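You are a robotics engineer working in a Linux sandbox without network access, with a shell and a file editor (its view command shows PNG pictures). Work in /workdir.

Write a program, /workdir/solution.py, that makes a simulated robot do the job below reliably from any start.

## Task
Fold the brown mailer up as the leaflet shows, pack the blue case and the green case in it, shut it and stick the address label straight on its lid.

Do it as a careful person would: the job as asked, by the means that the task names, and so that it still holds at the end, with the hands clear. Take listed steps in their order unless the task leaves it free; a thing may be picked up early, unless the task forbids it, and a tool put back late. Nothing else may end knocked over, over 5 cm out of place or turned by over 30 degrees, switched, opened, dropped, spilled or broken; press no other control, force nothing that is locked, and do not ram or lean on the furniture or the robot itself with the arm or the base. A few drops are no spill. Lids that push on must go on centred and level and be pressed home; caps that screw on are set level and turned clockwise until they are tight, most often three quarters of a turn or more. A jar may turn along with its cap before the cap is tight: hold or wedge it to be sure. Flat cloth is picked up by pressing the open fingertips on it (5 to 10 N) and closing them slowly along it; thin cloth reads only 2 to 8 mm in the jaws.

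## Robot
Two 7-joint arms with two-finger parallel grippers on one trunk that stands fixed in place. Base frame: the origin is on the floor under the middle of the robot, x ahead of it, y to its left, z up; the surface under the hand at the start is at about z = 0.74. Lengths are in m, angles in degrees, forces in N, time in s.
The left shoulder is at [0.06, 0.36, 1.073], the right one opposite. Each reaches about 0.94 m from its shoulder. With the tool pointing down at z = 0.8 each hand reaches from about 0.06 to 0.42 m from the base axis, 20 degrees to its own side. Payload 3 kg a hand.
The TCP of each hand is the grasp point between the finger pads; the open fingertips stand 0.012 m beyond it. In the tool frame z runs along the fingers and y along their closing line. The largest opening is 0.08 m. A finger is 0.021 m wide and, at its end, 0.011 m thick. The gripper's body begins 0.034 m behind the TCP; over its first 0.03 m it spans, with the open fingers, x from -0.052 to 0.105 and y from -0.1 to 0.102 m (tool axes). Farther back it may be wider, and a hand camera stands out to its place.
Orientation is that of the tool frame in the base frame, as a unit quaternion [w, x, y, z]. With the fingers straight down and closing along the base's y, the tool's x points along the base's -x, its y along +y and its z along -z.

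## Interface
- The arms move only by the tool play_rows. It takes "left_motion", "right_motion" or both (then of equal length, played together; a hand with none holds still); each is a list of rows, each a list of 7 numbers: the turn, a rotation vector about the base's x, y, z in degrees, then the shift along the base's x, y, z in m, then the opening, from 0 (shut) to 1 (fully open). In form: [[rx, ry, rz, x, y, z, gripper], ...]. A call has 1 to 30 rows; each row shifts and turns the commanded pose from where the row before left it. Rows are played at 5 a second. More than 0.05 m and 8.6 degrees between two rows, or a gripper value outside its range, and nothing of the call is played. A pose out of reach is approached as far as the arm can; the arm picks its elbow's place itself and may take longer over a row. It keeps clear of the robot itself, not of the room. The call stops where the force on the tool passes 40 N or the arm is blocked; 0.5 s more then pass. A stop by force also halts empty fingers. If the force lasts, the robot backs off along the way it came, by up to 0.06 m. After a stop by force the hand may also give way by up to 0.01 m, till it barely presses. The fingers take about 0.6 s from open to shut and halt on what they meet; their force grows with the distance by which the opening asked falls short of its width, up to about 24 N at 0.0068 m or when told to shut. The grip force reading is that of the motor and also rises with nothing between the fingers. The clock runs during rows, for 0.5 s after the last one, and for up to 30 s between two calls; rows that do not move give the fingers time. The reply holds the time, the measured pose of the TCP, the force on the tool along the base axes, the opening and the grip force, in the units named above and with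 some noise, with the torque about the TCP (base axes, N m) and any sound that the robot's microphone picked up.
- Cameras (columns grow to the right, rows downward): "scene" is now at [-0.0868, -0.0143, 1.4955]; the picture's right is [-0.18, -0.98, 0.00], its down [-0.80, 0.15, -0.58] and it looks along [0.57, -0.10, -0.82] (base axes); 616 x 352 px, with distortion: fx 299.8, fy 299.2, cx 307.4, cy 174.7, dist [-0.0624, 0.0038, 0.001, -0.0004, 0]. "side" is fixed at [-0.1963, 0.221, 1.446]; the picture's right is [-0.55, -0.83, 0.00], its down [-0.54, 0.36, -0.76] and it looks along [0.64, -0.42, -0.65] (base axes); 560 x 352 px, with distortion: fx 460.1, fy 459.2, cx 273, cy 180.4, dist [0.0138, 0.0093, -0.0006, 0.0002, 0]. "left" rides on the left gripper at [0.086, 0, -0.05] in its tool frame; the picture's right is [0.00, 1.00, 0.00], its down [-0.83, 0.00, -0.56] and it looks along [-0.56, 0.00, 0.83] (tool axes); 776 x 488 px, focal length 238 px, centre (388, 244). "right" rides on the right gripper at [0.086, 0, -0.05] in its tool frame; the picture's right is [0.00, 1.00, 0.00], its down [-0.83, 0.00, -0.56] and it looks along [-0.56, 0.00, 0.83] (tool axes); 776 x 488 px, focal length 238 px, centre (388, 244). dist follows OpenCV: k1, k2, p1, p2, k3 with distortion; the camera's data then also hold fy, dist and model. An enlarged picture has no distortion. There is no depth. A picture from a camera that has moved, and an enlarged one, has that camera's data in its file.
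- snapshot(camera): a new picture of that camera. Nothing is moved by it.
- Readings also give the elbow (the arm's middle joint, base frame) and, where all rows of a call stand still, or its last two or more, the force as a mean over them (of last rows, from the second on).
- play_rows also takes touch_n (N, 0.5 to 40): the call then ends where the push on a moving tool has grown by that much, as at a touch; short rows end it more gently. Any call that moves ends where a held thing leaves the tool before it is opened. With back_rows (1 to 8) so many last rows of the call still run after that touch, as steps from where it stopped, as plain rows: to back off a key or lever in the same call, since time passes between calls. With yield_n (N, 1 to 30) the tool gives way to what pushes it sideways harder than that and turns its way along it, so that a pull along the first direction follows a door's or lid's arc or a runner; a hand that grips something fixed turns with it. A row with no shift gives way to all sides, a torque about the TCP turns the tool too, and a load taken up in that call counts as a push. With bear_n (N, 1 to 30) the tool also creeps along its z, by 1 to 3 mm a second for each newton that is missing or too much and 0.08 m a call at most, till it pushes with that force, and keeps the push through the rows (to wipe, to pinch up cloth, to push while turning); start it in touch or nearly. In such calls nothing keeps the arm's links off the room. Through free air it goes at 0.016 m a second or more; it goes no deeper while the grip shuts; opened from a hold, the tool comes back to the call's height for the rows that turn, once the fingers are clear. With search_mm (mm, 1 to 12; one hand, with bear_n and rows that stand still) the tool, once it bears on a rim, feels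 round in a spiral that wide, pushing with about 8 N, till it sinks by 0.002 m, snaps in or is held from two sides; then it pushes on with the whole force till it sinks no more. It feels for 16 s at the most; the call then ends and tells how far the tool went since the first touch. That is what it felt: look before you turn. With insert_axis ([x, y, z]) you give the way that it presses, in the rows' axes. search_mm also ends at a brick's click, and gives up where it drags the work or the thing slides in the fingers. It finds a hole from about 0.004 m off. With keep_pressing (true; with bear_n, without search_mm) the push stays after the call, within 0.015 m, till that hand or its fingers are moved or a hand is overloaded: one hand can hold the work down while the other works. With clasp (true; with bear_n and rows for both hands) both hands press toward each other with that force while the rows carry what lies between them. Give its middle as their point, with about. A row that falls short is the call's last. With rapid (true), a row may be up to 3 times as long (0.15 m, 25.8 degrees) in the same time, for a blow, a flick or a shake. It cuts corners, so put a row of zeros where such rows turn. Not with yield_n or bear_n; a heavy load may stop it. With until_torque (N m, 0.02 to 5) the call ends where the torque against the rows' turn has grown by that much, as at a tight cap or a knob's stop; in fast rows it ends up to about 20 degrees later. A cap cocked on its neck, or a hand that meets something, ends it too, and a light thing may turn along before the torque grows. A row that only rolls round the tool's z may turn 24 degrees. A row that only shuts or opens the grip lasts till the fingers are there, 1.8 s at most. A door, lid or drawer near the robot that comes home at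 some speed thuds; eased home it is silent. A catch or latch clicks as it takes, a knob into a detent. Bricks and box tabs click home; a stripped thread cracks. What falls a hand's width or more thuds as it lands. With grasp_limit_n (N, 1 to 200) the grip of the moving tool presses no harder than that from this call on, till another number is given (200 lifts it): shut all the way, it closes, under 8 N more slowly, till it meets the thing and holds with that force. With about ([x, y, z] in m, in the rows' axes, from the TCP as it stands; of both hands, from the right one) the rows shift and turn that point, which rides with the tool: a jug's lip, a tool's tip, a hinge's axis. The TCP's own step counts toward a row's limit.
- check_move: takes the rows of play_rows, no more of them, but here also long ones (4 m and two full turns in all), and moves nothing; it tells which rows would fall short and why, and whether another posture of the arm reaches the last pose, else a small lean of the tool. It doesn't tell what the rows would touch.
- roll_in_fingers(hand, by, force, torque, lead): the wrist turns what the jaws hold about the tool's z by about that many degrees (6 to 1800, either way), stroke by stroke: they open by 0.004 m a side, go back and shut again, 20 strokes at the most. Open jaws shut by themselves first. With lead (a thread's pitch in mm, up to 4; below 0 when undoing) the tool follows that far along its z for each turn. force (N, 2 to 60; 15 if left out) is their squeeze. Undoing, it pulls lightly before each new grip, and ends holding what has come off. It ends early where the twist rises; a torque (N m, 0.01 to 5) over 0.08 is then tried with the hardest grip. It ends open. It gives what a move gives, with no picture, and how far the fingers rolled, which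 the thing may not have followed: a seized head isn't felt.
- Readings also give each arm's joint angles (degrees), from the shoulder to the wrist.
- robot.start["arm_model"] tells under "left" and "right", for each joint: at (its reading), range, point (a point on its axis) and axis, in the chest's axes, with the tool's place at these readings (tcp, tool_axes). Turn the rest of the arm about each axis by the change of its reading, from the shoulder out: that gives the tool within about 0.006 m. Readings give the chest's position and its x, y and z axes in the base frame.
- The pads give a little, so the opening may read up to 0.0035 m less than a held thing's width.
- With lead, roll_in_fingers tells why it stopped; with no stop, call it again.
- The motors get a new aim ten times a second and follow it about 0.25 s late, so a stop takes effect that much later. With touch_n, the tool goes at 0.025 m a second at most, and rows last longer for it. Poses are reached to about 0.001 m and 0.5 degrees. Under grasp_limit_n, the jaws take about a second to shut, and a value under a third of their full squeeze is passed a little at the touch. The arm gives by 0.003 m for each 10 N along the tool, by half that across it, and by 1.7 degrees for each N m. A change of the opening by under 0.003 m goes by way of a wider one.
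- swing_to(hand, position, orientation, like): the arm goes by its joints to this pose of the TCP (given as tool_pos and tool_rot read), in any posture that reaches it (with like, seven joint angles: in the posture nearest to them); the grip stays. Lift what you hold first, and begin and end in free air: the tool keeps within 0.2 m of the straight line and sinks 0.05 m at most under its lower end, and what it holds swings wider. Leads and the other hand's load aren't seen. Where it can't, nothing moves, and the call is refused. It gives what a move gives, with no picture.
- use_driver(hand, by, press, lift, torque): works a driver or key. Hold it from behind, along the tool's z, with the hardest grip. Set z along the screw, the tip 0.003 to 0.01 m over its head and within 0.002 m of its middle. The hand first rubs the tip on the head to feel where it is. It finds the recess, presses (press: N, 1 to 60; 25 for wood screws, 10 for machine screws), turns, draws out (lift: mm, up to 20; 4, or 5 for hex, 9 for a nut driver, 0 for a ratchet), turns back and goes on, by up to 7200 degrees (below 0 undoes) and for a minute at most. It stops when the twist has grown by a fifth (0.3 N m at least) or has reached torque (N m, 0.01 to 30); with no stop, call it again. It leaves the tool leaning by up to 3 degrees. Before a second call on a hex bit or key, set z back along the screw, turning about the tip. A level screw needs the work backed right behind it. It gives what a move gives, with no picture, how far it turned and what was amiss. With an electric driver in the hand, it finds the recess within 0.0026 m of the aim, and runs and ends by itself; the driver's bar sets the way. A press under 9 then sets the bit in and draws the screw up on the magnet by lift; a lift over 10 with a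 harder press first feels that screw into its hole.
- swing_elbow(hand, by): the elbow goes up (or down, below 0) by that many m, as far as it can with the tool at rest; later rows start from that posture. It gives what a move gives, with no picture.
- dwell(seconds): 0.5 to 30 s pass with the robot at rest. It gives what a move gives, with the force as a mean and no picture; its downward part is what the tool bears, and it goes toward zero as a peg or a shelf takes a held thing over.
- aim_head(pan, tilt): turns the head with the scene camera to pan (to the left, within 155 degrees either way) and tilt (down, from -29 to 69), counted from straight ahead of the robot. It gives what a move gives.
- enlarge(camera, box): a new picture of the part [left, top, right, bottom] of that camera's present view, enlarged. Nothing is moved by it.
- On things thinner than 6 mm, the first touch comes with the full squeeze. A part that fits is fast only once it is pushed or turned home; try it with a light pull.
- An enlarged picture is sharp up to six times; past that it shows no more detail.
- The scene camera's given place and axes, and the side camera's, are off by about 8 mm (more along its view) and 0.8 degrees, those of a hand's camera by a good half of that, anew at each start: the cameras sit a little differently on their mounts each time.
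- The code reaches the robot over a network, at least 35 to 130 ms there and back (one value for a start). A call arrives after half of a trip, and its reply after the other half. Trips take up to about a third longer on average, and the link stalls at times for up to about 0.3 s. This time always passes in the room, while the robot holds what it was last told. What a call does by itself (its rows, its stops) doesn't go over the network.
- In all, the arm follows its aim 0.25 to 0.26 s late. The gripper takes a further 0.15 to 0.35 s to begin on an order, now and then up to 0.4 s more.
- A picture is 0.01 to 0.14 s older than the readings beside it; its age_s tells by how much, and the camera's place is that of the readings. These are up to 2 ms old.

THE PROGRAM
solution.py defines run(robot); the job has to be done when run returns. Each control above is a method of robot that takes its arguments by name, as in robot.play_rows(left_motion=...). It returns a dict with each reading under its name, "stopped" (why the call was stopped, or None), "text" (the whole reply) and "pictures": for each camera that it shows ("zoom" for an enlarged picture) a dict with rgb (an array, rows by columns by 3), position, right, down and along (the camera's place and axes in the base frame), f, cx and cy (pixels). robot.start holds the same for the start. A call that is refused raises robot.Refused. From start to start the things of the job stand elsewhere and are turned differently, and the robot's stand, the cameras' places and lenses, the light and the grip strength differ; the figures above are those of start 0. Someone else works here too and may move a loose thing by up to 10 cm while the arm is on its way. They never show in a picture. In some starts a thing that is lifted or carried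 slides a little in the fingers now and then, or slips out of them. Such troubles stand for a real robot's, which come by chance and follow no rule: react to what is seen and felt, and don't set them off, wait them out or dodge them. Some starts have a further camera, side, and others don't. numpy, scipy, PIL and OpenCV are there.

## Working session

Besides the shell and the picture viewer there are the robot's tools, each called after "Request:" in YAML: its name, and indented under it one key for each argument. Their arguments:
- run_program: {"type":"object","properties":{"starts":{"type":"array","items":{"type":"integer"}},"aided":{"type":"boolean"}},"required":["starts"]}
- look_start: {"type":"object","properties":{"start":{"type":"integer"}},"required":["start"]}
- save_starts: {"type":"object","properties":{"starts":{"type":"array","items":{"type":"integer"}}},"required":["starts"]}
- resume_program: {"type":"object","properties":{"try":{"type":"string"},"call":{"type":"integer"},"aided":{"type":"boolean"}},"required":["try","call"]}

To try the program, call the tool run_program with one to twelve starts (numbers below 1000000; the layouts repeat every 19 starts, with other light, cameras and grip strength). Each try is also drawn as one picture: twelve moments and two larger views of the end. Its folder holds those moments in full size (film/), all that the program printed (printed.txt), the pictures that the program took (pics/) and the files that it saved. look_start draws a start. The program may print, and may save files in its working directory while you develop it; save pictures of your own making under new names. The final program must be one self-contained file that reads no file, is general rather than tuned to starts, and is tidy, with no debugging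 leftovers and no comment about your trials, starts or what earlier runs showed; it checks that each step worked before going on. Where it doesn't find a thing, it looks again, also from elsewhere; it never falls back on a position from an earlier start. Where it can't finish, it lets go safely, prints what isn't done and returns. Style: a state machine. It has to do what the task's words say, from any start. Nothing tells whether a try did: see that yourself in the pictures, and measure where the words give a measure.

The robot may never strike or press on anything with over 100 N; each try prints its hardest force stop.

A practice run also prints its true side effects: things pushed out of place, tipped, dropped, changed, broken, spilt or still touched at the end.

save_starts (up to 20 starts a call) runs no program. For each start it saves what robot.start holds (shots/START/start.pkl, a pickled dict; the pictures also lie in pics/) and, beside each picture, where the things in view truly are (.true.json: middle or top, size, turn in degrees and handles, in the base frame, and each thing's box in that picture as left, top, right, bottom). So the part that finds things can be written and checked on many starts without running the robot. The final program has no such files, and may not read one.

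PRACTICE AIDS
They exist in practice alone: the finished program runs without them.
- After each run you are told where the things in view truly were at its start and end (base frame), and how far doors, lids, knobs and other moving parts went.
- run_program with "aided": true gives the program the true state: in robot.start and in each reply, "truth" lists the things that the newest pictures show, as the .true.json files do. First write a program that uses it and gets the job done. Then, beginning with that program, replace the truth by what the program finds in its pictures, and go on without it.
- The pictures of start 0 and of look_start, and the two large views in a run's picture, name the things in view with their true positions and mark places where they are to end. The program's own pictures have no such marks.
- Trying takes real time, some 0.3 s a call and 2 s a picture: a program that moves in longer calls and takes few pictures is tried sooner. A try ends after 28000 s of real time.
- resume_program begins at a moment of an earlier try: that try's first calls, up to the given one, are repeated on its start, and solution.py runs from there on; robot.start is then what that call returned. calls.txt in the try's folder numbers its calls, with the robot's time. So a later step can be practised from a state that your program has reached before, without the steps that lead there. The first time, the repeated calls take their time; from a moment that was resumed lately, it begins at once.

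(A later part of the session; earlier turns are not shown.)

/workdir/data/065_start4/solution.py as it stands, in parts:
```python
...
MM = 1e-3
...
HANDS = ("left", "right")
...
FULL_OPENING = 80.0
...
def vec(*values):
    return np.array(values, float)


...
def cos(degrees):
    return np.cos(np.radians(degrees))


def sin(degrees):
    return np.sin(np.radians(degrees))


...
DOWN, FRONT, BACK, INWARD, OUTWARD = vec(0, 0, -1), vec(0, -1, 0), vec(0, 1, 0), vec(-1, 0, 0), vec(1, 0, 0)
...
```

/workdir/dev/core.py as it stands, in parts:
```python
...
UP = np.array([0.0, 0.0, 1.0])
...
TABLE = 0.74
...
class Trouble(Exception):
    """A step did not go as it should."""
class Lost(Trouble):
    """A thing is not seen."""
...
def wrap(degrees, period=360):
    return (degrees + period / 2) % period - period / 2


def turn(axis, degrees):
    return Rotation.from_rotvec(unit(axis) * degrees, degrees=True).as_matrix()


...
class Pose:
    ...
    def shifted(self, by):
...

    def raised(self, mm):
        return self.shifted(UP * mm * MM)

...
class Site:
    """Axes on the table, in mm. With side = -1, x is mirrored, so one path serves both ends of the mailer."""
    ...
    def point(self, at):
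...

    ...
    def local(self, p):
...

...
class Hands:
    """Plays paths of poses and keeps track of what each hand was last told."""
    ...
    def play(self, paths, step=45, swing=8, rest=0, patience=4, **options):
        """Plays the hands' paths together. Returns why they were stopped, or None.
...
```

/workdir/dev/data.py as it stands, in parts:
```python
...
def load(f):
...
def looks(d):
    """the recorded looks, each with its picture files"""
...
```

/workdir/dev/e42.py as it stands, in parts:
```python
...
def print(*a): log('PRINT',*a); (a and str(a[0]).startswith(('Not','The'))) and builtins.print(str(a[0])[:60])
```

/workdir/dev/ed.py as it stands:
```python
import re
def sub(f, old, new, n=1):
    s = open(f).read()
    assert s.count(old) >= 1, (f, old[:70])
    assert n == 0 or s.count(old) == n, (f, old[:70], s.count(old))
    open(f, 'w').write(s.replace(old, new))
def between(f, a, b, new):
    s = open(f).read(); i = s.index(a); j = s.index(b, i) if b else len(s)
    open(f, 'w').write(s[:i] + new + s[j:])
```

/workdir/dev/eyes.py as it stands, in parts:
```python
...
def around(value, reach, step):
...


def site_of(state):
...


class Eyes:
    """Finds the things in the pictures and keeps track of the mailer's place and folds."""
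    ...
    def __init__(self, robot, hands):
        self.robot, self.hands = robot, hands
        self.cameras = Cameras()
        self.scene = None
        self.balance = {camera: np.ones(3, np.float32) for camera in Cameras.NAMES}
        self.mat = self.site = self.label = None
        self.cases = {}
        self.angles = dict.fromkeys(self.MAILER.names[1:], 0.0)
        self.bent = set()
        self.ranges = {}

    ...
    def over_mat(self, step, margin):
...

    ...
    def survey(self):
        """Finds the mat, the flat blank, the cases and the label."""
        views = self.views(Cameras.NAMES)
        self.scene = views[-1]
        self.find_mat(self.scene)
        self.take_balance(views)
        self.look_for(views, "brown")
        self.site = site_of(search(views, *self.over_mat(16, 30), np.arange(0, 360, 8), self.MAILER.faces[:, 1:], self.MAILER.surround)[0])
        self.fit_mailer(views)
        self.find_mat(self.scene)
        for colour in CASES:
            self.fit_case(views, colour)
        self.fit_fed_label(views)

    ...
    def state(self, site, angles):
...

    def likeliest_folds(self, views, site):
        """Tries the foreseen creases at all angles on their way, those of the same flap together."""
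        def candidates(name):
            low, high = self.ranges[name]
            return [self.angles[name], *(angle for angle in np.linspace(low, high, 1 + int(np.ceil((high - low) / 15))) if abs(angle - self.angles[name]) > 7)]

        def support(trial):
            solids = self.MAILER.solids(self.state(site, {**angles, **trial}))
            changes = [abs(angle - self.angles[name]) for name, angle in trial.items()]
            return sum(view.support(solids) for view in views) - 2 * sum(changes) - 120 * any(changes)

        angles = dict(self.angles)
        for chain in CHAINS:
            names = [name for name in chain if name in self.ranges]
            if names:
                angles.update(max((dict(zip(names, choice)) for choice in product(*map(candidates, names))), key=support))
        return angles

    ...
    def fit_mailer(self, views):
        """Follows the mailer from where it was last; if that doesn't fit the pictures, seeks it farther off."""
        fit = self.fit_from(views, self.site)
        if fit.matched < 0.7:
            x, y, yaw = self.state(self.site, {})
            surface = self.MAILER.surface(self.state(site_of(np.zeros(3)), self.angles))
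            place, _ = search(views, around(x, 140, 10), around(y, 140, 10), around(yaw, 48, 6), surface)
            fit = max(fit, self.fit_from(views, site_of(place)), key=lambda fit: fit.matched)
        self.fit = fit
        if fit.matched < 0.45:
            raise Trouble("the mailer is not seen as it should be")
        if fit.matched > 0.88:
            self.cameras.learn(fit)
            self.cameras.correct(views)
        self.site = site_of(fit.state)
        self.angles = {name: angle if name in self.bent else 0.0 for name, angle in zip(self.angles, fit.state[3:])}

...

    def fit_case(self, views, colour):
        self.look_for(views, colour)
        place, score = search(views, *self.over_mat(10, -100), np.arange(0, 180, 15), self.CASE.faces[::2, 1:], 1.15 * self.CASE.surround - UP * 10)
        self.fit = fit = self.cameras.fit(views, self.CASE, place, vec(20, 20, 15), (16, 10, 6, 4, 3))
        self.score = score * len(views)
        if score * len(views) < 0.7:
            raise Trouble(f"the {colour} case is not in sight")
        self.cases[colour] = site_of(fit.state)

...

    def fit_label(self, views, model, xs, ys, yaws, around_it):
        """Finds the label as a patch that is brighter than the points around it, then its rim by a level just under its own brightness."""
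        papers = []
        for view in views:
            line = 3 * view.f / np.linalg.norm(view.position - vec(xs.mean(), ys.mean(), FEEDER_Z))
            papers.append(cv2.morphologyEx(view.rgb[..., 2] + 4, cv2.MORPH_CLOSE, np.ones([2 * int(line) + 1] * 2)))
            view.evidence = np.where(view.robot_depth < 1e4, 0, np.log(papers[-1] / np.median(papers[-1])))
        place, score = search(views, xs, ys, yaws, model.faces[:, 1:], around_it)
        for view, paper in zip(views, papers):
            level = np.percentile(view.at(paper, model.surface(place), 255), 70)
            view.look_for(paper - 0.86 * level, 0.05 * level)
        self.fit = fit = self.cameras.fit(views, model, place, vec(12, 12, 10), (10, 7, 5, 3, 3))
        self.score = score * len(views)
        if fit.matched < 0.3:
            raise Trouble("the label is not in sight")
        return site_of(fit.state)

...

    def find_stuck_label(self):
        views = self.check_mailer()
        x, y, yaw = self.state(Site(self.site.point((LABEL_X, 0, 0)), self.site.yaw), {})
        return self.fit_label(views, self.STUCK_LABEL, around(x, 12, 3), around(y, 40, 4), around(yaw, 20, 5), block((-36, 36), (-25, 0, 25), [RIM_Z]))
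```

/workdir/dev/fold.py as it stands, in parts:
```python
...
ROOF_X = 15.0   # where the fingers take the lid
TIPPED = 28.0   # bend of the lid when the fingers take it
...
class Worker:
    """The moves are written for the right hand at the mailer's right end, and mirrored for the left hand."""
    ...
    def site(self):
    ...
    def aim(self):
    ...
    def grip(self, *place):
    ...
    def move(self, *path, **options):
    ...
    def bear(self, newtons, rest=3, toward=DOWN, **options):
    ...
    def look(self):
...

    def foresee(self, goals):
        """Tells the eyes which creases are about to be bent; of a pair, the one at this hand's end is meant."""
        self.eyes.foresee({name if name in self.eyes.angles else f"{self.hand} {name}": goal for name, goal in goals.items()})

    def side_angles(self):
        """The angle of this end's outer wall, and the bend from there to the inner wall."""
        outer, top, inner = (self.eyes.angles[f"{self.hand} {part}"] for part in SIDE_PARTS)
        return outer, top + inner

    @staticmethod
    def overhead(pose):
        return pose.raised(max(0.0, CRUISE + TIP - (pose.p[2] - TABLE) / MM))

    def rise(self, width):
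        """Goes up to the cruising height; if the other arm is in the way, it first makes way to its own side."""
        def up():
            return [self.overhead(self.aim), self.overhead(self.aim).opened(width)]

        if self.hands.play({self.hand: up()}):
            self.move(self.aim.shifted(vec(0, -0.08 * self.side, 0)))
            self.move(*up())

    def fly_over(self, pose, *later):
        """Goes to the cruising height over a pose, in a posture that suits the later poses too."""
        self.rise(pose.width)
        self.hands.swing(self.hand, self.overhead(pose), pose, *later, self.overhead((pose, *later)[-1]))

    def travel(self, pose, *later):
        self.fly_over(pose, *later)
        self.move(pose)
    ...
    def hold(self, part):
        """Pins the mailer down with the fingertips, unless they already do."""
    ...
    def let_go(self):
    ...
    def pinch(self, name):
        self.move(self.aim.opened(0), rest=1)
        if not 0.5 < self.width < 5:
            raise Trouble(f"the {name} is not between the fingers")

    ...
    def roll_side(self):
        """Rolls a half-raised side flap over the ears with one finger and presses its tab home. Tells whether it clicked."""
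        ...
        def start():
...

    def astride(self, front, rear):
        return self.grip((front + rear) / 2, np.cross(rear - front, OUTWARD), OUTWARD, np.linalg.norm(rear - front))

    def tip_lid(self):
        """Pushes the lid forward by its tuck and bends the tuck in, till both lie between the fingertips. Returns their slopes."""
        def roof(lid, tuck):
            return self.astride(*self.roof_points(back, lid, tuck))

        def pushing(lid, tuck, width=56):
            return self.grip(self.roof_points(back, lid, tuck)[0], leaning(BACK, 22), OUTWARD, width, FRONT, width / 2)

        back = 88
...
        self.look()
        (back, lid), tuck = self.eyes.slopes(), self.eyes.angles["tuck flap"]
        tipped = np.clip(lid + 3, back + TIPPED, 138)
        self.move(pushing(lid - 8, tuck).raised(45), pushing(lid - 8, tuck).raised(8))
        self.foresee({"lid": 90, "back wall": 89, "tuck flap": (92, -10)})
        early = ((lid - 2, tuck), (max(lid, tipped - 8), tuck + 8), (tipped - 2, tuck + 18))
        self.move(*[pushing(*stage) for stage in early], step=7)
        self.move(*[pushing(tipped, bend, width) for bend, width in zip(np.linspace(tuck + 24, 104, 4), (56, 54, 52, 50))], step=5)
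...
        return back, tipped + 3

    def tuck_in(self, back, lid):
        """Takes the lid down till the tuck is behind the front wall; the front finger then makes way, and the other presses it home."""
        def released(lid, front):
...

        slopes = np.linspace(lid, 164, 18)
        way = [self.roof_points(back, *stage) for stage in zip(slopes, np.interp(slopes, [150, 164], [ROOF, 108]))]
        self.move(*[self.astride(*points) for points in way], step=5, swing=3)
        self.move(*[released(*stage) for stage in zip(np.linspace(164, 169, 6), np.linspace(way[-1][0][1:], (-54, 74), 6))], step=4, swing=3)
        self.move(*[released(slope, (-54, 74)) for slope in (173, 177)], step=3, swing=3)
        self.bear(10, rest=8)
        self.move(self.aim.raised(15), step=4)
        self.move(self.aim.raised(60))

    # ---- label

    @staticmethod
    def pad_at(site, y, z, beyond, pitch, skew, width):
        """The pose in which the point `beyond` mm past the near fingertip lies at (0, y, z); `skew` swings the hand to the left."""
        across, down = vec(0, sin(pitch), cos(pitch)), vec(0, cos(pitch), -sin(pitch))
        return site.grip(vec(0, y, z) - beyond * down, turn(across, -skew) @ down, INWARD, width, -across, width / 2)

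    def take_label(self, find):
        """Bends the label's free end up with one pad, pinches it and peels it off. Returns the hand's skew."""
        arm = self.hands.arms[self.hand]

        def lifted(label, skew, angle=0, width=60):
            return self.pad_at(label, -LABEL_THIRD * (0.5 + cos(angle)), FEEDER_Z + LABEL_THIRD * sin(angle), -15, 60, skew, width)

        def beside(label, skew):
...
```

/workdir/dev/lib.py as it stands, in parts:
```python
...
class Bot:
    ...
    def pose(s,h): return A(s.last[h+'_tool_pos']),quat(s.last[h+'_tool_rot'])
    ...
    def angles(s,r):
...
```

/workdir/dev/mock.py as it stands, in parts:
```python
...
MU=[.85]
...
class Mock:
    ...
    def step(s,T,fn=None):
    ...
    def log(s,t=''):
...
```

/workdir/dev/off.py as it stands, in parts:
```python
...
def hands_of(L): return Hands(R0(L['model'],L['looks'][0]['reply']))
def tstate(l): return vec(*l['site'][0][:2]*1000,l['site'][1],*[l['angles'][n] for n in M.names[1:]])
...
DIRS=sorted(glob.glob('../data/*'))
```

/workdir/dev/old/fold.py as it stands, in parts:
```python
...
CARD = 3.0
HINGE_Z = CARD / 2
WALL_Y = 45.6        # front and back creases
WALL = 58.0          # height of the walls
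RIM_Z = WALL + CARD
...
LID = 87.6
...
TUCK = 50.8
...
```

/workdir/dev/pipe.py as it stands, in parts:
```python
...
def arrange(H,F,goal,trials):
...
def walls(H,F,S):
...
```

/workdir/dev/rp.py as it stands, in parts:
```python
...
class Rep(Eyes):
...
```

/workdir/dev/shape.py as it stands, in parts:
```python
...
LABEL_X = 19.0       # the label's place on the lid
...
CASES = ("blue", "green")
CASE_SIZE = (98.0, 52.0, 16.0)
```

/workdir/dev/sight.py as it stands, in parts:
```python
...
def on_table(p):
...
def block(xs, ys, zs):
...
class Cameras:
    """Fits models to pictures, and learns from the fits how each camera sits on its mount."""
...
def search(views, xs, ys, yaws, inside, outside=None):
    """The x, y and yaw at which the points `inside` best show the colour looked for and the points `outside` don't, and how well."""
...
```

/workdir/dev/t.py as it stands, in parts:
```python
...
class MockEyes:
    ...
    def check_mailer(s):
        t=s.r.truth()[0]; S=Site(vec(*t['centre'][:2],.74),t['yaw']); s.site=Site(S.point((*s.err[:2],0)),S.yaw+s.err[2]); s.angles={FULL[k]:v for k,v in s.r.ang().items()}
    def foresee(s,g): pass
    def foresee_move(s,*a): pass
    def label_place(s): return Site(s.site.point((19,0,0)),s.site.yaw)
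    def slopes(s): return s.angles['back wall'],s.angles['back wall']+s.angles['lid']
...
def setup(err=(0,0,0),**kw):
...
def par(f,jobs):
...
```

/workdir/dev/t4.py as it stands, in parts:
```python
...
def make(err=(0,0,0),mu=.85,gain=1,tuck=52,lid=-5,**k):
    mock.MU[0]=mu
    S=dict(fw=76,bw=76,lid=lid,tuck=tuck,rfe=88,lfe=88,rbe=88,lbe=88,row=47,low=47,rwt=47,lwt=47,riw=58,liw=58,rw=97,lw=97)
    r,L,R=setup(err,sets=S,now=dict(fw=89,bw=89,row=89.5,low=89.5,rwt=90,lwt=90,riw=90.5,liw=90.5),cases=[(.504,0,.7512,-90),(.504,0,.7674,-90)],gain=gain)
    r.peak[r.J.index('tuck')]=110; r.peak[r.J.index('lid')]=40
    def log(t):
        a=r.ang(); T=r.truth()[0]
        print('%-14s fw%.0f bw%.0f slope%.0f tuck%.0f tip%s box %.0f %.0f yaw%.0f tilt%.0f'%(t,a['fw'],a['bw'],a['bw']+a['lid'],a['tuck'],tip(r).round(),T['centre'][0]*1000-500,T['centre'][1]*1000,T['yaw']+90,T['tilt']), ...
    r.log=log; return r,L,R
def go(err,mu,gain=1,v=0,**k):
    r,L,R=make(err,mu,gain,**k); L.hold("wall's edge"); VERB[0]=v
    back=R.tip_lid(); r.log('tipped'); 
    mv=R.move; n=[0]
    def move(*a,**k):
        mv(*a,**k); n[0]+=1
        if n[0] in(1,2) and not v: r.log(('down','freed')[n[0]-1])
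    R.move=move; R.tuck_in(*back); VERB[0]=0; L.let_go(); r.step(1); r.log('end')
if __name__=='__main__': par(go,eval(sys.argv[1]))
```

```bash
cd /workdir/dev; grep -n "ROOF" fold.py | cut -c1-170; cat > t5.py <<'EOF'
from t4 import *
def go2(err,mu,gain,tuck,lid): go(err,mu,gain,0,tuck=tuck,lid=lid)
par(go2,[((0,0,0),.85,1,66,42),((0,-3,0),1.1,1,45,-14),((0,3,0),.75,.7,58,8),((0,0,0),.85,1,60,25)])
EOF
time python t5.py
```

```text
7:ROOF = 124.0    # bend of the tuck while the lid comes down
8:ROOF_X = 15.0   # where the fingers take the lid
447:        ridge = vec(ROOF_X, WALL_Y, HINGE_Z) + WALL * along(back) + LID * along(lid)
462:        self.travel(pushing(90, 45).raised(70), roof(115, 110), roof(155, ROOF), self.astride(vec(ROOF_X, -56, 76), vec(ROOF_X, 0, 61)))
471:        self.move(roof(tipped, 110), roof(tipped + 3, ROOF), rest=2)
477:            return self.astride(vec(ROOF_X, *front), self.roof_points(back, lid, 90)[1])
480:        way = [self.roof_points(back, *stage) for stage in zip(slopes, np.interp(slopes, [150, 164], [ROOF, 108]))]
((0, 0, 0), 0.85, 1, 66, 42)
tipped         fw87 bw85 slope149 tuck91 tip[-50.  60.] box 2 -0 yaw1 tilt0 Lfin-lwt:7 Rfin-lid:6 Rpad-tuck:17
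down           fw87 bw85 slope169 tuck56 tip[-72.  40.] box 6 0 yaw3 tilt0 Rpad-tuck:19 Lfin-lwt:8 Rfin-tuck:9
freed          fw87 bw87 slope169 tuck59 tip[-71.  38.] box 5 0 yaw2 tilt0 Rfin-tuck:1 Rpad-tuck:2 Lfin-lwt:7 Rfin-lid:5
end            fw87 bw88 slope131 tuck54 tip[-60. 121.] box 5 0 yaw2 tilt0 Rfin-lid:11 Lfin-lwt:7
((0, -3, 0), 1.1, 1, 45, -14)
tipped         fw87 bw88 slope120 tuck113 tip[-27.  95.] box 0 0 yaw0 tilt0 Lfin-lwt:6 Rfin-tuck:2 Rpad-tuck:3 Rpad-lid:7
down           fw87 bw87 slope163 tuck96 tip[-45.  35.] box 0 -0 yaw0 tilt0 Rpad-lid:9 Rpad-tuck:5 Lfin-lwt:6 Rfin-lid:4
freed          fw87 bw87 slope168 tuck94 tip[-44.  27.] box 0 0 yaw0 tilt0 Rfin-lid:8 Lfin-lwt:6
end            fw87 bw88 slope181 tuck85 tip[-43.   7.] box 0 0 yaw0 tilt0 Rfin-lid:5 Lfin-lwt:6
((0, 3, 0), 0.75, 0.7, 58, 8)
tipped         fw88 bw87 slope120 tuck123 tip[-18.  90.] box 0 0 yaw0 tilt0 Lfin-lwt:6 Rfin-tuck:1 Rpad-tuck:2
down           fw88 bw87 slope161 tuck105 tip[-38.  38.] box 1 -0 yaw0 tilt0 Rpad-tuck:4 Lfin-lwt:7 Rpad-lid:6 Rfin-lid:6
freed          fw87 bw88 slope166 tuck97 tip[-44.  30.] box 1 -0 yaw0 tilt0 Rfin-lid:7 Rpad-tuck:4 Lfin-lwt:6
end            fw87 bw89 slope180 tuck87 tip[-43.   9.] box 1 -0 yaw0 tilt0 Rfin-lid:5 Lfin-lwt:6
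((0, 0, 0), 0.85, 1, 60, 25)
tipped         fw87 bw86 slope122 tuck115 tip[-25.  91.] box 0 -0 yaw0 tilt0 Lfin-lwt:6 Rfin-tuck:1 Rpad-tuck:6 Rpad-lid:5
down           fw87 bw86 slope162 tuck96 tip[-44.  37.] box 1 -0 yaw1 tilt0 Rpad-tuck:6 Lfin-lwt:7 Rpad-lid:8 Rfin-lid:5
freed          fw87 bw87 slope167 tuck95 tip[-44.  29.] box 1 -0 yaw1 tilt0 Rfin-lid:5 Lfin-lwt:6
end            fw87 bw88 slope180 tuck86 tip[-43.   8.] box 1 -0 yaw1 tilt0 Rfin-lid:5 Lfin-lwt:6
real	0m43.961s
user	1m16.477s
sys	0m0.244s
```

```bash
cd /workdir/dev; cat > t6.py <<'EOF'
from t import *
import mock
def go(err,mu,ow,wt,iw,v=0):
    mock.MU[0]=mu
    r,L,R=setup(err,sets=dict(fw=84,bw=84,lid=5,rfe=92,rbe=92,row=ow,rwt=wt,riw=iw))
    L.hold('flap'); r.log('held'); VERB[0]=v
    print('click',R.roll_side()); r.step(1); r.log('end')
if __name__=='__main__': par(go,eval(sys.argv[1]))
EOF
time python t6.py "[((0,0,0),.85,47,47,52),((2,0,0),.85,0,15,20),((-3,2,0),1.1,40,44,46),((3,0,0),.7,50,52,58)]" | cut -c1-330
```

```text
((0, 0, 0), 0.85, 47, 47, 52)
held       t=11 fw=84 bw=84 lid=5 rfe=92 rbe=92 row=46 rwt=47 riw=52 | at 0.0 0.0 z0.1 yaw0.0 tilt0  | Lfin-lwt:12
click True
end        t=35 fw=85 bw=85 lid=5 rfe=90 rbe=90 row=89 rwt=84 riw=95(113) | at -0.0 0.1 z0.1 yaw-0.0 tilt0 latch | Lfin-lwt:12 Rfin-riw:1 Rpad-row:13 Rpad-riw:11 Rbod-rwt:9
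((2, 0, 0), 0.85, 0, 15, 20)
held       t=11 fw=84 bw=84 lid=5 rfe=92 rbe=92 rwt=15 riw=20 | at 0.0 -0.1 z0.1 yaw0.0 tilt0  | Lfin-lwt:12
click True
end        t=39 fw=86 bw=86 lid=5 rfe=90 rbe=90 row=89 rwt=86 riw=94(114) | at -0.2 -0.6 z0.0 yaw-0.1 tilt0 latch | Lfin-lwt:12 Rfin-riw:2 Rpad-riw:13 Rpad-row:13 Rbod-rwt:10
((-3, 2, 0), 1.1, 40, 44, 46)
held       t=11 fw=84 bw=84 lid=5 rfe=92 rbe=92 row=39 rwt=44 riw=46 lwt=-2 liw=2 | at 0.0 0.0 z0.1 yaw0.0 tilt0  | Lfin-liw:8 Lfin-lwt:2
click True
end        t=35 fw=85 bw=85 lid=5 rfe=90(96) rbe=90(96) row=89 rwt=83(90) riw=96(114) lwt=-2 liw=2 | at -0.0 0.7 z0.1 yaw-0.0 tilt0 latch | Lfin-lwt:2 Lfin-liw:9 Rfin-riw:1 Rpad-row:15 Rpad-riw:11 Rbod-rwt:8
((3, 0, 0), 0.7, 50, 52, 58)
held       t=11 fw=84 bw=84 lid=5 rfe=92 rbe=92 row=49 rwt=52 riw=58 | at 0.0 0.0 z0.0 yaw0.0 tilt0  | Lfin-lwt:12
click True
end        t=35 fw=86 bw=86 lid=4 rfe=90 rbe=90(118) row=89 rwt=87 riw=93(113) | at 0.0 -0.9 z0.0 yaw0.0 tilt0 latch | Lfin-lwt:13 Rfin-riw:5 Rpad-riw:12 Rpad-row:13 Rbod-rwt:9
real	0m38.263s
user	1m7.332s
sys	0m0.193s
```

```bash
cd /workdir/dev; cat > /tmp/e.py <<'EOF'
from ed import *
f='fold.py'
between(f,'    @staticmethod\n    def roof_points','    def astride','''    @staticmethod
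    def on_lid(back, lid, out=LID, tuck=0, on_tuck=0):
        """A point on the outside of the lid or its tuck; `back` and `lid` are the slopes of back wall and lid."""
        def along(angle):
            return vec(0, cos(angle), sin(angle))

        return vec(ROOF_X, WALL_Y, HINGE_Z) + WALL * along(back) + out * along(lid) + on_tuck * along(lid + tuck) + HINGE_Z * along(lid + tuck - 90)

    def roof_points(self, back, lid, tuck):
        """Where one fingertip touches the tuck, clear of the front wall, and the other the lid."""
        return self.on_lid(back, lid, LID, tuck, min(30, self.on_lid(back, lid)[2] - RIM_Z - 7)), self.on_lid(back, lid, LID - 42)

''')
sub(f,'''    def tip_lid(self):''','''    def reopen_lid(self):
        """Pushes a half-shut lid back by the tuck's edge, so that it can be shut anew."""
        def pad(lid, gap=0):
            edge = self.on_lid(self.eyes.slopes()[0], lid, LID, self.eyes.angles["tuck flap"], TUCK)
            return self.grip(edge + FRONT * gap + DOWN * 16, DOWN, OUTWARD, FULL_OPENING, FRONT, FULL_OPENING / 2)

        self.travel(pad(self.eyes.slopes()[1], 14).raised(60), pad(64))
        self.look()
        slope = self.eyes.slopes()[1]
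        self.foresee({"lid": 15})
        self.move(pad(slope, 14).raised(60), pad(slope, 14), *map(pad, np.linspace(slope, 64, 9)), step=12)
        self.move(pad(80, 5), pad(100, 10), pad(115, 14), pad(115, 14).raised(60), step=20)

    def tip_lid(self):''')
sub(f,"tipped = np.clip(lid + 3, back + TIPPED, 138)","tipped = max(lid + 3, back + TIPPED)")
sub(f,'''        self.move(self.aim.raised(15), step=4)
        self.move(self.aim.raised(60))

    # ---- label''','''        self.move(self.aim.raised(15), step=4)
        self.move(self.aim.raised(60))

    def press_lid(self):
        """Presses the lid home near its front edge."""
        def tips(lid):
            return self.grip(self.on_lid(self.eyes.slopes()[0], lid, LID - 20), DOWN, OUTWARD, 0)

        self.travel(tips(self.eyes.slopes()[1]).raised(40), tips(180))
        self.look()
        self.foresee({"lid": 180 - self.eyes.slopes()[0], "tuck flap": 88})
        self.move(tips(180).raised(40), step=10)
        self.hands.play({self.hand: [tips(180).raised(3)]}, step=3, touch_n=12)
        self.bear(16, rest=10)
        self.move(self.aim.raised(15), step=4)
        self.move(self.aim.raised(60))

    # ---- label''')
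sub('t4.py',"    back=R.tip_lid(); r.log('tipped'); ","    if R.eyes.slopes()[1]>118: R.reopen_lid(); r.log('reopened')\n    back=R.tip_lid(); r.log('tipped'); ")
sub('t4.py',"VERB[0]=0; L.let_go()","VERB[0]=0; r.log('in'); R.press_lid(); L.let_go()")
sub('t5.py',"[((0,0,0),.85,1,66,42),((0,-3,0),1.1,1,45,-14),((0,3,0),.75,.7,58,8),((0,0,0),.85,1,60,25)]","[((0,0,0),.85,1,66,42),((0,-3,0),1.1,1,54,44)]")
sub('t4.py',"r.peak[r.J.index('lid')]=40","r.peak[r.J.index('lid')]=max(40,lid*2)")
EOF
PYTHONPATH=. python /tmp/e.py; time python t5.py
```

```text
((0, 0, 0), 0.85, 1, 66, 42)
reopened       fw87 bw86 slope106 tuck57 tip[-23. 159.] box 0 0 yaw0 tilt0 Lfin-lwt:6 Rpad-lid:1 Rpad-tuck:2 Rfin-tuck:1
tipped         fw87 bw86 slope119 tuck118 tip[-21.  94.] box 0 -0 yaw0 tilt0 Lfin-lwt:6 Rfin-tuck:1 Rpad-tuck:3 Rpad-lid:4
down           fw87 bw86 slope161 tuck97 tip[-44.  39.] box 1 -0 yaw1 tilt0 Rpad-tuck:6 Lfin-lwt:7 Rpad-lid:8 Rfin-lid:7
freed          fw87 bw88 slope167 tuck96 tip[-44.  30.] box 1 -0 yaw1 tilt0 Rfin-lid:7 Rpad-lid:2 Rpad-tuck:4 Lfin-lwt:6
in             fw87 bw88 slope180 tuck87 tip[-43.   9.] box 1 -0 yaw1 tilt0 Rfin-lid:5 Lfin-lwt:6
end            fw87 bw88 slope180 tuck87 tip[-43.   9.] box 1 -0 yaw1 tilt0 Lfin-lwt:6 Rfin-lid:8
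((0, -3, 0), 1.1, 1, 54, 44)
reopened       fw87 bw86 slope109 tuck44 tip[-25. 165.] box 0 0 yaw0 tilt0 Lfin-lwt:6 Rpad-tuck:1 Rfin-tuck:1
tipped         fw87 bw86 slope120 tuck112 tip[-26.  95.] box 0 -0 yaw0 tilt0 Lfin-lwt:6 Rfin-tuck:1 Rpad-tuck:4 Rpad-lid:7
down           fw87 bw86 slope162 tuck96 tip[-45.  36.] box 1 -0 yaw1 tilt0 Rpad-lid:8 Rpad-tuck:6 Lfin-lwt:7 Rfin-lid:5
freed          fw87 bw87 slope168 tuck94 tip[-44.  28.] box 1 -0 yaw0 tilt0 Rfin-lid:8 Lfin-lwt:6
in             fw87 bw87 slope181 tuck85 tip[-43.   7.] box 1 -0 yaw0 tilt0 Rfin-lid:5 Lfin-lwt:6
end            fw87 bw88 slope182 tuck85 tip[-43.   6.] box 1 0 yaw0 tilt0 Lfin-lwt:6 Rfin-lid:8
real	0m50.602s
user	1m26.772s
sys	0m0.275s
```

```bash
cd /workdir/dev; cat > /tmp/e.py <<'EOF'
from ed import *
sub('fold.py','''        self.foresee({"lid": 90, "back wall": 89, "tuck flap": (92, -10)})
''','''        self.foresee({"lid": tipped - back, "back wall": back, "tuck flap": 90})
''')
sub('fold.py','''        slopes = np.linspace(lid, 164, 18)
''','''        self.foresee({"lid": 180 - back}, {"tuck flap": -10})
        slopes = np.linspace(lid, 164, 18)
''')
between('fold.py','    def foresee(self','    def side_angles','''    def foresee(self, goals, mishaps=()):
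        """Tells the eyes which creases are about to be bent; of a pair, the one at this hand's end is meant."""
        self.eyes.foresee({name if name in self.eyes.angles else f"{self.hand} {name}": goal for name, goal in goals.items()}, mishaps)

''')
sub('t.py','def foresee(s,g): pass','def foresee(s,*g): pass')
f='eyes.py'
sub(f,'raise Trouble(','raise Lost(',0)
sub(f,'self.mat = self.site = self.label = None','self.mat = self.site = self.label = None')
between(f,'    def foresee(self','    def likeliest_folds','''    def foresee(self, goals, mishaps=()):
        """Tells to which angles creases are being bent, and where a mishap may leave them. Until `settle`, each look weighs all between."""
        for name, angle in [*goals.items(), *dict(mishaps).items()]:
            passed = (*self.ranges.get(name, ()), self.angles[name], angle)
            self.ranges[name] = min(passed), max(passed)
            self.bent.add(name)
        self.angles.update(goals)

    def foresee_move(self, about, shift, by):
        """Tells that the mailer was turned about that point and shifted."""
        origin = about + shift + turn(UP, by) @ (self.site.origin - about)
        self.site = Site(vec(*origin[:2], TABLE), wrap(self.site.yaw + by))

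    def doubt(self):
        """Has the next looks try other angles for all creases that were ever bent."""
        for change in (-45, 30):
            self.foresee({}, {name: self.angles[name] + change for name in self.bent})

    def settle(self):
        self.ranges = {}

''')
sub(f,'around(yaw, 48, 6)','around(yaw, 84, 6)')
sub(f,"        self.fit = fit\n","")
sub(f,'''            self.fit_case(views, colour)
''','''            self.fit_case(views, colour, self.over_mat(10, -100))
''')
sub(f,'''    @staticmethod
    def look_for(views, colour):''','''    def turn_head(self, left, down):
        """Turns the head by that much from where it looked at the start."""
        pan, tilt = self.robot.start["head pan, tilt"]
        self.robot.aim_head(pan=pan + left, tilt=min(68, tilt + down))
        self.scene, = self.views(["scene"])

    @staticmethod
    def look_for(views, colour):''')
between(f,'    def fit_case','    def fit_label','''    def fit_case(self, views, colour, region):
        self.look_for(views, colour)
        place, score = search(views, *region, np.arange(0, 180, 15), self.CASE.faces[::2, 1:], 1.15 * self.CASE.surround - UP * 10)
        fit = self.cameras.fit(views, self.CASE, place, vec(20, 20, 15), (16, 10, 6, 4, 3))
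        if score * len(views) < 1 or fit.matched < 0.3:
            raise Lost(f"the {colour} case is not in sight")
        self.cases[colour] = site_of(fit.state)

    def find_case(self, colour):
        """Seeks a case near where it was last, then all over the mat."""
        last = on_table(self.cases[colour].origin)
        try:
            self.fit_case(self.views(("left", "scene"), last), colour, [around(value, 120, 10) for value in last[:2]])
        except Lost:
            self.fit_case(self.views(Cameras.NAMES), colour, self.over_mat(10, -100))
        return self.cases[colour]

    def share_in_box(self, colour):
        """How much of a case's top shows that colour inside the box, in the camera that sees most of it."""
        views = self.check_mailer()
        self.look_for(views, colour)
        x, y, yaw = self.state(self.site, {})
        top = self.CASE.faces[:, 1:] * 0.85 + UP * (CARD + 2.4)
        return max(search([view], around(x, 16, 4), around(y, 16, 4), [yaw], top + UP * below)[1] for view in views for below in (0, CASE_SIZE[2]))

''')
sub(f,'''        self.fit = fit = self.cameras.fit(views, model, place, vec(12, 12, 10), (10, 7, 5, 3, 3))
        self.score = score * len(views)
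''','''        fit = self.cameras.fit(views, model, place, vec(12, 12, 10), (10, 7, 5, 3, 3))
''')
sub(f,'place, score = search(views, xs, ys, yaws, model','place, _ = search(views, xs, ys, yaws, model')
between(f,'    def find_stuck_label',None,'''    def label_place(self):
        return Site(self.site.point((LABEL_X, WALL * cos(self.angles["back wall"]), 0)), self.site.yaw)

    def find_stuck_label(self):
        views = self.check_mailer()
        x, y, yaw = self.state(self.label_place(), {})
        return self.fit_label(views, self.STUCK_LABEL, around(x, 24, 3), around(y, 40, 4), around(yaw, 20, 5), block((-36, 36), (-25, 0, 25), [RIM_Z]))
''')
EOF
PYTHONPATH=. python /tmp/e.py; cat rp.py; cat v8.py; python -c "
import pickle; s=pickle.load(open('../shots/0/start.pkl','rb')); print(list(s))"
```

```text
"""rp.py dirs [first last] : replays the recorded looks through the eyes"""
from off import *
import pickle
def foreseen(l,prev,E):
    st,by=l['state'],l['by']; h='left' if st.startswith('LEFT') else 'right'; pb=prev['by'] if prev else ''; ps=prev['state'] if prev else ''; ph='left' if ps.startswith('LEFT') else 'right'
    if pb=='raise_flap':
        return {'FRONT_FLAP':{'front wall':35},'TUCK_FLAP':{'tuck flap':38,'lid':0,'back wall':0}}.get(ps) or {ph+' wall top':15,ph+' inner wall':20,ph+' outer wall':0}
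    if pb=='pinch_tuck': return {'back wall':68,'lid':8,'tuck flap':0}
    if pb=='crease_wall':
        w='back' if ps=='BACK_WALL' else 'front'; return {w+' wall':82,'left %s ear'%w:-14,'right %s ear'%w:-14,**({'lid':5,'left lid wing':0,'right lid wing':0} if w=='back' else {})}
    if pb=='nudge_back_wall': return {'back wall':85}
    if pb=='fold_ear': return {ph+(' front ear' if E.angles[ph+' front ear']<65 else ' back ear'):92}
    if pb=='roll_side': return {ph+' outer wall':90,ph+' wall top':95,ph+' inner wall':85}
    if pb=='pack_case': return {'lid':-14}
    if pb=='fold_wing': return {ph+' lid wing':98,'lid':0}
    if pb=='crease_tuck': return {'tuck flap':52,'lid':5}
    if pb=='tip_lid': return {'lid':93,'tuck flap':92}
    return {}
class Rep(Eyes):
    def picture(s,camera,about,radius): return load(next(f for f in s.l['files'] if cam(f)==camera))
    def views(s,*a,**k): s.V=Eyes.views(s,*a,**k); return s.V
def one(d,first=0,last=999,show=()):
    L=looks(d); H=hands_of(L); E=Rep(None,H); prev=None; out=[]; ims=[]; t0=time.time(); rows=[]
    for i,l in enumerate(L['looks'][:last+1]):
        E.l=l; H.reply=l['reply']
        if l['kind']!='mailer' : continue
        T=tstate(l); err=''
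        try:
            if i==0: E.survey()
            else:
                if len(rows)>1 and rows[-1]['state']!=rows[-2]['state'] and rows[-1]['state']!='RIGHT_WALL' or l['state']!=prev['state']: E.settle()
                E.foresee(foreseen(l,prev,E))
                if prev['state']=='ARRANGE' or prev['by']=='draw':
                    P=tstate(prev); E.site=site_of(E.state(E.site,{})+(T-P)[:3]*[.8,.8,0]+[0,0,.85*wrap(T[2]-P[2])])
                E.check_mailer()
        except Trouble as t: err=str(t)
        if err and (i==0 or all(r['err'] for r in rows[-3:])): out.append('%s LOST %d %s'%(d,i,err)); return out,rows
        prev=l; S=E.site; e=np.r_[site_of(T).local(S.origin)[:2],wrap(S.yaw-T[2])]
        A={n:(E.angles[n],l['angles'][n]) for n in l['fresh']}
        rows.append(dict(i=i,state=l['state'],by=l['by'],e=e,A=A,m=E.fit.matched,err=err))
        if i>=first: out.append('%3d %-10s %-12s m%.2f e%s %s %s'%(i,l['state'],l['by'][:12],E.fit.matched,e,' '.join('%s=%.0f(%.0f)'%(short(n),*a) for n,a in A.items() if abs(a[0]-a[1])>4),err))
        if i in show:
            E.cameras.correct(E.V); ims+=[draw(v,M,E.fit.state,draw(v,M,T,col=(0,0,255))) for v in E.V]
    out.append('%s cams %s  %.1fs/look'%(d,E.cameras.errors,(time.time()-t0)/len(rows)))
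    if ims: sheet(ims)
    return out,rows
if __name__=='__main__':
    if sys.argv[1]=='all':
        from multiprocessing import Pool
        R={}; DIRS=[d for d in DIRS if len(sys.argv)<3 or d[8:] in sys.argv[2].split(',')]
        for d,r in zip(DIRS,Pool(2).imap(one,DIRS)): R[d]=r; pickle.dump(R,open('/tmp/rp.pkl','wb'))
    else: print('\n'.join(one('../data/'+sys.argv[1],*map(eval,sys.argv[2:]))[0]))
from off import *
import pickle
from lay import things
exec(open('consts.py').read())
class St(Eyes):
    def picture(s,camera,about,radius): return s.st['pictures'][camera]
def go(k):
    st=pickle.load(open(f'../shots/{k}/start.pkl','rb')); H=Hands(R0(MODEL,st)); E=St(None,H); E.st=st
    v=E.views(['scene'])[0]
    T=things(k); g=lambda n:[t for t in T if t['name']==n]
    try: E.survey(); err=''
    except Trouble as t: err=str(t)
    m=E.mat
    return k,m,'%2d old %s new %s %s pins %s leaflet %s lab %s'%(k,vec(*LAYOUTS[k][:2])*1000,m,err,[(vec(*t['c'][:2])*1000-m).round().tolist() for t in g('guide pin')],[(vec(*t['c'][:2])*1000-m).round().tolist() for t in g('leaflet')],E.label and (E.label.origin[:2]*1000-vec(*g('address label')[0]['c'][:2])*1000 if g('address label') else 0))
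from multiprocessing import Pool
R=Pool(2).map(go,range(19))
for r in R: print(r[2])
print([tuple((r[1]/1000).tolist())+LAYOUTS[r[0]][2:] for r in R])
['stopped', 'text', 'clock', 'left_tool_pos', 'left_tool_rot', 'left_force', 'left_ft_torque', 'left_gripper_width', 'left_gripper_force', 'left_joint angles', 'left_elbow', 'right_tool_pos', 'right_tool_rot', 'right_force', 'right_ft_torque', 'right_gripper_width', 'right_gripper_force', 'right_joint angles', 'right_elbow', 'chest position', 'chest axes', 'head pan, tilt', 'pictures']
```

```bash
cd /workdir/dev; cat off.py | head -30; cat > v9.py <<'EOF'
from rp import *
def go(d):
    L=looks(d); H=hands_of(L); E=Rep(None,H); out=[]
    l=L['looks'][0]; E.l=l; H.reply=l['reply']; E.survey()
    for i,l in enumerate(L['looks']):
        if l['kind']=='mailer' and (l['state']=='PACK'):
            E.l=l; H.reply=l['reply']; T=tstate(l); E.site=site_of(T); E.angles=dict(zip(E.angles,T[3:])); E.bent=set(E.angles)
            try: s=[E.share_in_box(c) for c in CASES]
            except Trouble: continue
            S=site_of(T); cs={tuple(S.local(vec(*t['centre'])).round().astype(int).tolist())+(t['tilt'],) for t in l['truth'] if t['name']=='case'}
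            out.append('%s %d %s %.2f %.2f %s'%(d[8:],i,l['by'],*s,[c for c in cs if abs(c[0])<120 and abs(c[1])<100]))
    return out
from multiprocessing import Pool
for r in Pool(2).imap(go,[d for d in DIRS if '065' in d or '064_start13' in d]): print('\n'.join(r))
EOF
time python v9.py 2>&1 | cut -c1-140 | grep . | head -70
```

```text
"""offline helpers"""
import os; os.environ['OMP_NUM_THREADS']=os.environ['OPENBLAS_NUM_THREADS']='1'
import glob,sys,time
from data import *
for f in 'core kin shape sight eyes'.split():
    if os.path.exists(f+'.py'): exec(compile(open(f+'.py').read(),f+'.py','exec'))
cv2.setNumThreads(1); np.set_printoptions(precision=1,suppress=True,linewidth=220)
M=mailer_model()
def short(n): return {'lid':'lid','tuck flap':'tuck'}.get(n,''.join(w[0] for w in n.split()))
class R0:
    def __init__(s,model,reply): s.start=dict(reply,arm_model=model)
def hands_of(L): return Hands(R0(L['model'],L['looks'][0]['reply']))
def tstate(l): return vec(*l['site'][0][:2]*1000,l['site'][1],*[l['angles'][n] for n in M.names[1:]])
def cam(f): return {'zoom':'scene'}.get(f.split('_')[-1][:-4],f.split('_')[-1][:-4])
def draw(v,model,state,im=None,col=(0,255,0)):
    if im is None: im=np.clip(255*(v.rgb/max(60,np.percentile(v.rgb,99)))**.8,0,255).astype('u1')[...,::-1].copy(); m=v.robot_depth<1e4; im[m]=im[m]*.7+[70,0,0]
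    c,_=cv2.findContours(v.silhouette(model.solids(state)),cv2.RETR_LIST,cv2.CHAIN_APPROX_NONE); cv2.drawContours(im,c,-1,col,1); return im
def sheet(ims,cols=3,w=660,h=415,out='/tmp/m.png'):
    T=[]
    for im in ims:
        k=min(w/im.shape[1],h/im.shape[0]); im=cv2.resize(im,None,fx=k,fy=k,interpolation=cv2.INTER_AREA if k<1 else cv2.INTER_LINEAR)[:h,:w]; t=np.zeros((h,w,3),'u1'); t[:im.shape[0],:im.shape[1]]=im; T.append(t)
    while len(T)%cols: T.append(T[0]*0)
    cv2.imwrite(out,np.vstack([np.hstack(T[i:i+cols]) for i in range(0,len(T),cols)]))
DIRS=sorted(glob.glob('../data/*'))
064_start13 76 pack_case 0.00 0.00 [(1, -59, 129, 11)]
064_start13 77 pack 0.94 0.00 [(2, -3, 11, 0)]
064_start13 83 pack_case 0.92 0.22 [(3, -61, 133, 10), (2, -3, 11, 0), (4, -61, 133, 10)]
064_start13 84 pack -0.11 0.93 [(4, 2, 27, 0), (2, -3, 11, 0)]
065_start16 66 pack_case 0.36 0.00 [(-1, -59, 131, 10)]
065_start16 67 pack 0.90 -0.18 [(4, 3, 11, 0)]
065_start16 73 pack_case 0.90 0.28 [(1, -61, 129, 10), (3, 3, 11, 0)]
065_start16 74 pack -0.04 0.88 [(4, 4, 11, 0), (3, 3, 27, 0)]
065_start6 60 pack_case 0.43 0.00 [(2, -61, 132, 10), (2, -62, 132, 10)]
065_start6 61 pack 0.90 -0.33 [(2, 2, 11, 0)]
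065_start6 67 pack_case 0.91 0.42 [(3, -61, 133, 10), (3, -62, 133, 10), (1, 2, 11, 0)]
065_start6 68 pack -0.22 0.92 [(2, 1, 27, 0), (1, 2, 11, 0)]
065_start8 61 pack_case 0.06 0.00 [(3, -61, 133, 10)]
065_start8 62 pack 0.91 -0.03 [(5, -1, 11, 0)]
065_start8 78 hold 0.85 0.00 [(4, 0, 11, 0)]
065_start8 84 hold 0.88 0.00 [(4, 0, 11, 0)]
065_start8 90 hold 0.87 -0.37 [(5, -1, 11, 0)]
065_start9 71 pack_case 0.14 0.00 [(1, -57, 133, 10)]
065_start9 72 pack 0.94 -0.06 [(4, 0, 11, 0)]
065_start9 78 pack_case 0.93 0.09 [(4, 0, 11, 0), (2, -59, 131, 10)]
065_start9 79 pack -0.01 0.93 [(4, 0, 11, 0), (3, 5, 27, 0)]
real	1m51.025s
user	2m52.484s
sys	0m13.633s
```

```bash
cd /workdir/dev; cat > job.py <<'EOF'


# ---------------------------------------------------------------- the job

class Bench:
    """Where there is room for each stage of the work, reckoned from the mat's front right corner (m).

    The leaflet stands behind the mat, a wall and the feeder to its right, and tall fixtures beside its front left corner.
    """

    def __init__(self, front, right, label):
        near = max(0.36, np.clip(0.5, front + 0.04, front + 0.06))
        easy = max(near, 0.47, front + 0.06)
        feeder = label.point((0, 50, 0))[1] + 0.06 * (abs(cos(label.yaw)) + abs(sin(label.yaw)))

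        def place(x, from_right, yaw=-90):
            return Site(vec(x, right + from_right, TABLE), yaw)

        self.wall = right - 0.015
        self.turning = place(max(near, front + 0.085), np.interp(near, [0.36, 0.43], [0.53, 0.48]))
        self.walls = place(near, max(feeder - right + 0.23, np.interp(near, [0.36, 0.43, 0.5, 0.55], [0.55, 0.48, 0.48, 0.43])),
                           np.interp(near, [0.5, 0.55], [-90, -98]))
        self.overhang = Site(vec(min(near, front + 0.074), *self.walls.origin[1:]), self.walls.yaw)
        self.ends = {"right": place(easy, np.clip(feeder - right + 0.335, 0.48, 0.555)), "left": place(easy, 0.47)}
        self.slots = [place(easy + behind, 0.755, 90) for behind in (0.155, 0.235)]
        self.fixtures = np.array([place(front + behind, 0.879).origin for behind in np.linspace(0.06, 0.13, 4)])

    def room(self, pose):
        """The gap between an upright hand and the tall fixtures, in mm."""
        outline = [(0, y, 0) for y in np.linspace(-0.09, 0.09, 7)] + [(x, 0, 0) for x in (-0.03, 0.03, 0.06, 0.09)]
        return np.linalg.norm((pose.p + outline @ pose.R.T)[:, None, :2] - self.fixtures[:, :2], axis=2).min() / MM - 33


class State(Enum):
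    SURVEY = "finding the things"
    CLEAR = "clearing the cases off the work place"
    ARRANGE = "drawing the blank's front wall over the bench's edge"
    FRONT_FLAP = "raising the front wall"
    PLACE = "pushing the blank to its place"
    TUCK_FLAP = "raising the tuck flap"
    BACK_WALL = "standing the back wall up"
    FRONT_WALL = "standing the front wall up"
    RIGHT_EARS = "folding the right ears in"
    LEFT_EARS = "folding the left ears in"
    RIGHT_FLAP = "raising the right side"
    RIGHT_WALL = "rolling the right side in"
    TRIM = "setting the back wall upright"
    LEFT_FLAP = "raising the left side"
    LEFT_WALL = "rolling the left side in"
    PACK = "packing the cases"
    LEFT_WING = "folding the lid's left wing"
    RIGHT_WING = "folding the lid's right wing"
    SQUARE = "setting the front wall upright"
    TUCK = "creasing the tuck"
    SHUT = "shutting the lid"
    HOME = "pressing the lid home"
    LABEL = "sticking the label on"
    PRESS = "pressing the label down"
    DONE = "done"


class Job:
    """Each state does one step and checks it. It returns the state to go to, or None for the next one."""

    ATTEMPTS = 6
    VIEWPOINTS = ((0.50, 0.26, 8, -4), (0.38, 0.40, -8, 4), (0.56, 0.34, 0, 0))  # of the hands (m) and the head (degrees)

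    def __init__(self, robot):
        self.robot, self.hands = robot, Hands(robot)
        self.eyes = Eyes(robot, self.hands)
        left, right = self.left, self.right = [Worker(self.hands, self.eyes, hand) for hand in HANDS]
        self.viewpoints = cycle(self.VIEWPOINTS)
        self.bench = self.label = None
        self.packed = []
        self.attempt = 0
        self.steps = {
            State.SURVEY: self.survey, State.CLEAR: self.clear, State.ARRANGE: lambda: self.arrange(self.bench.overhang, 9),
            State.FRONT_FLAP: self.raise_front, State.PLACE: lambda: self.arrange(self.bench.walls, 25), State.TUCK_FLAP: self.raise_tuck,
            State.BACK_WALL: self.stand_back_wall, State.FRONT_WALL: self.stand_front_wall,
            State.RIGHT_EARS: partial(self.fold_ears, right), State.LEFT_EARS: partial(self.fold_ears, left),
            State.RIGHT_FLAP: partial(self.raise_side, right), State.RIGHT_WALL: partial(self.roll_side, right), State.TRIM: self.trim,
            State.LEFT_FLAP: partial(self.raise_side, left), State.LEFT_WALL: partial(self.roll_side, left),
            State.PACK: self.pack, State.LEFT_WING: partial(self.fold_wing, left), State.RIGHT_WING: partial(self.fold_wing, right),
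            State.SQUARE: self.square, State.TUCK: self.crease_tuck, State.SHUT: self.shut, State.HOME: self.press_home,
            State.LABEL: self.stick_label, State.PRESS: self.press_label}
EOF
```

```text
(no output)
```

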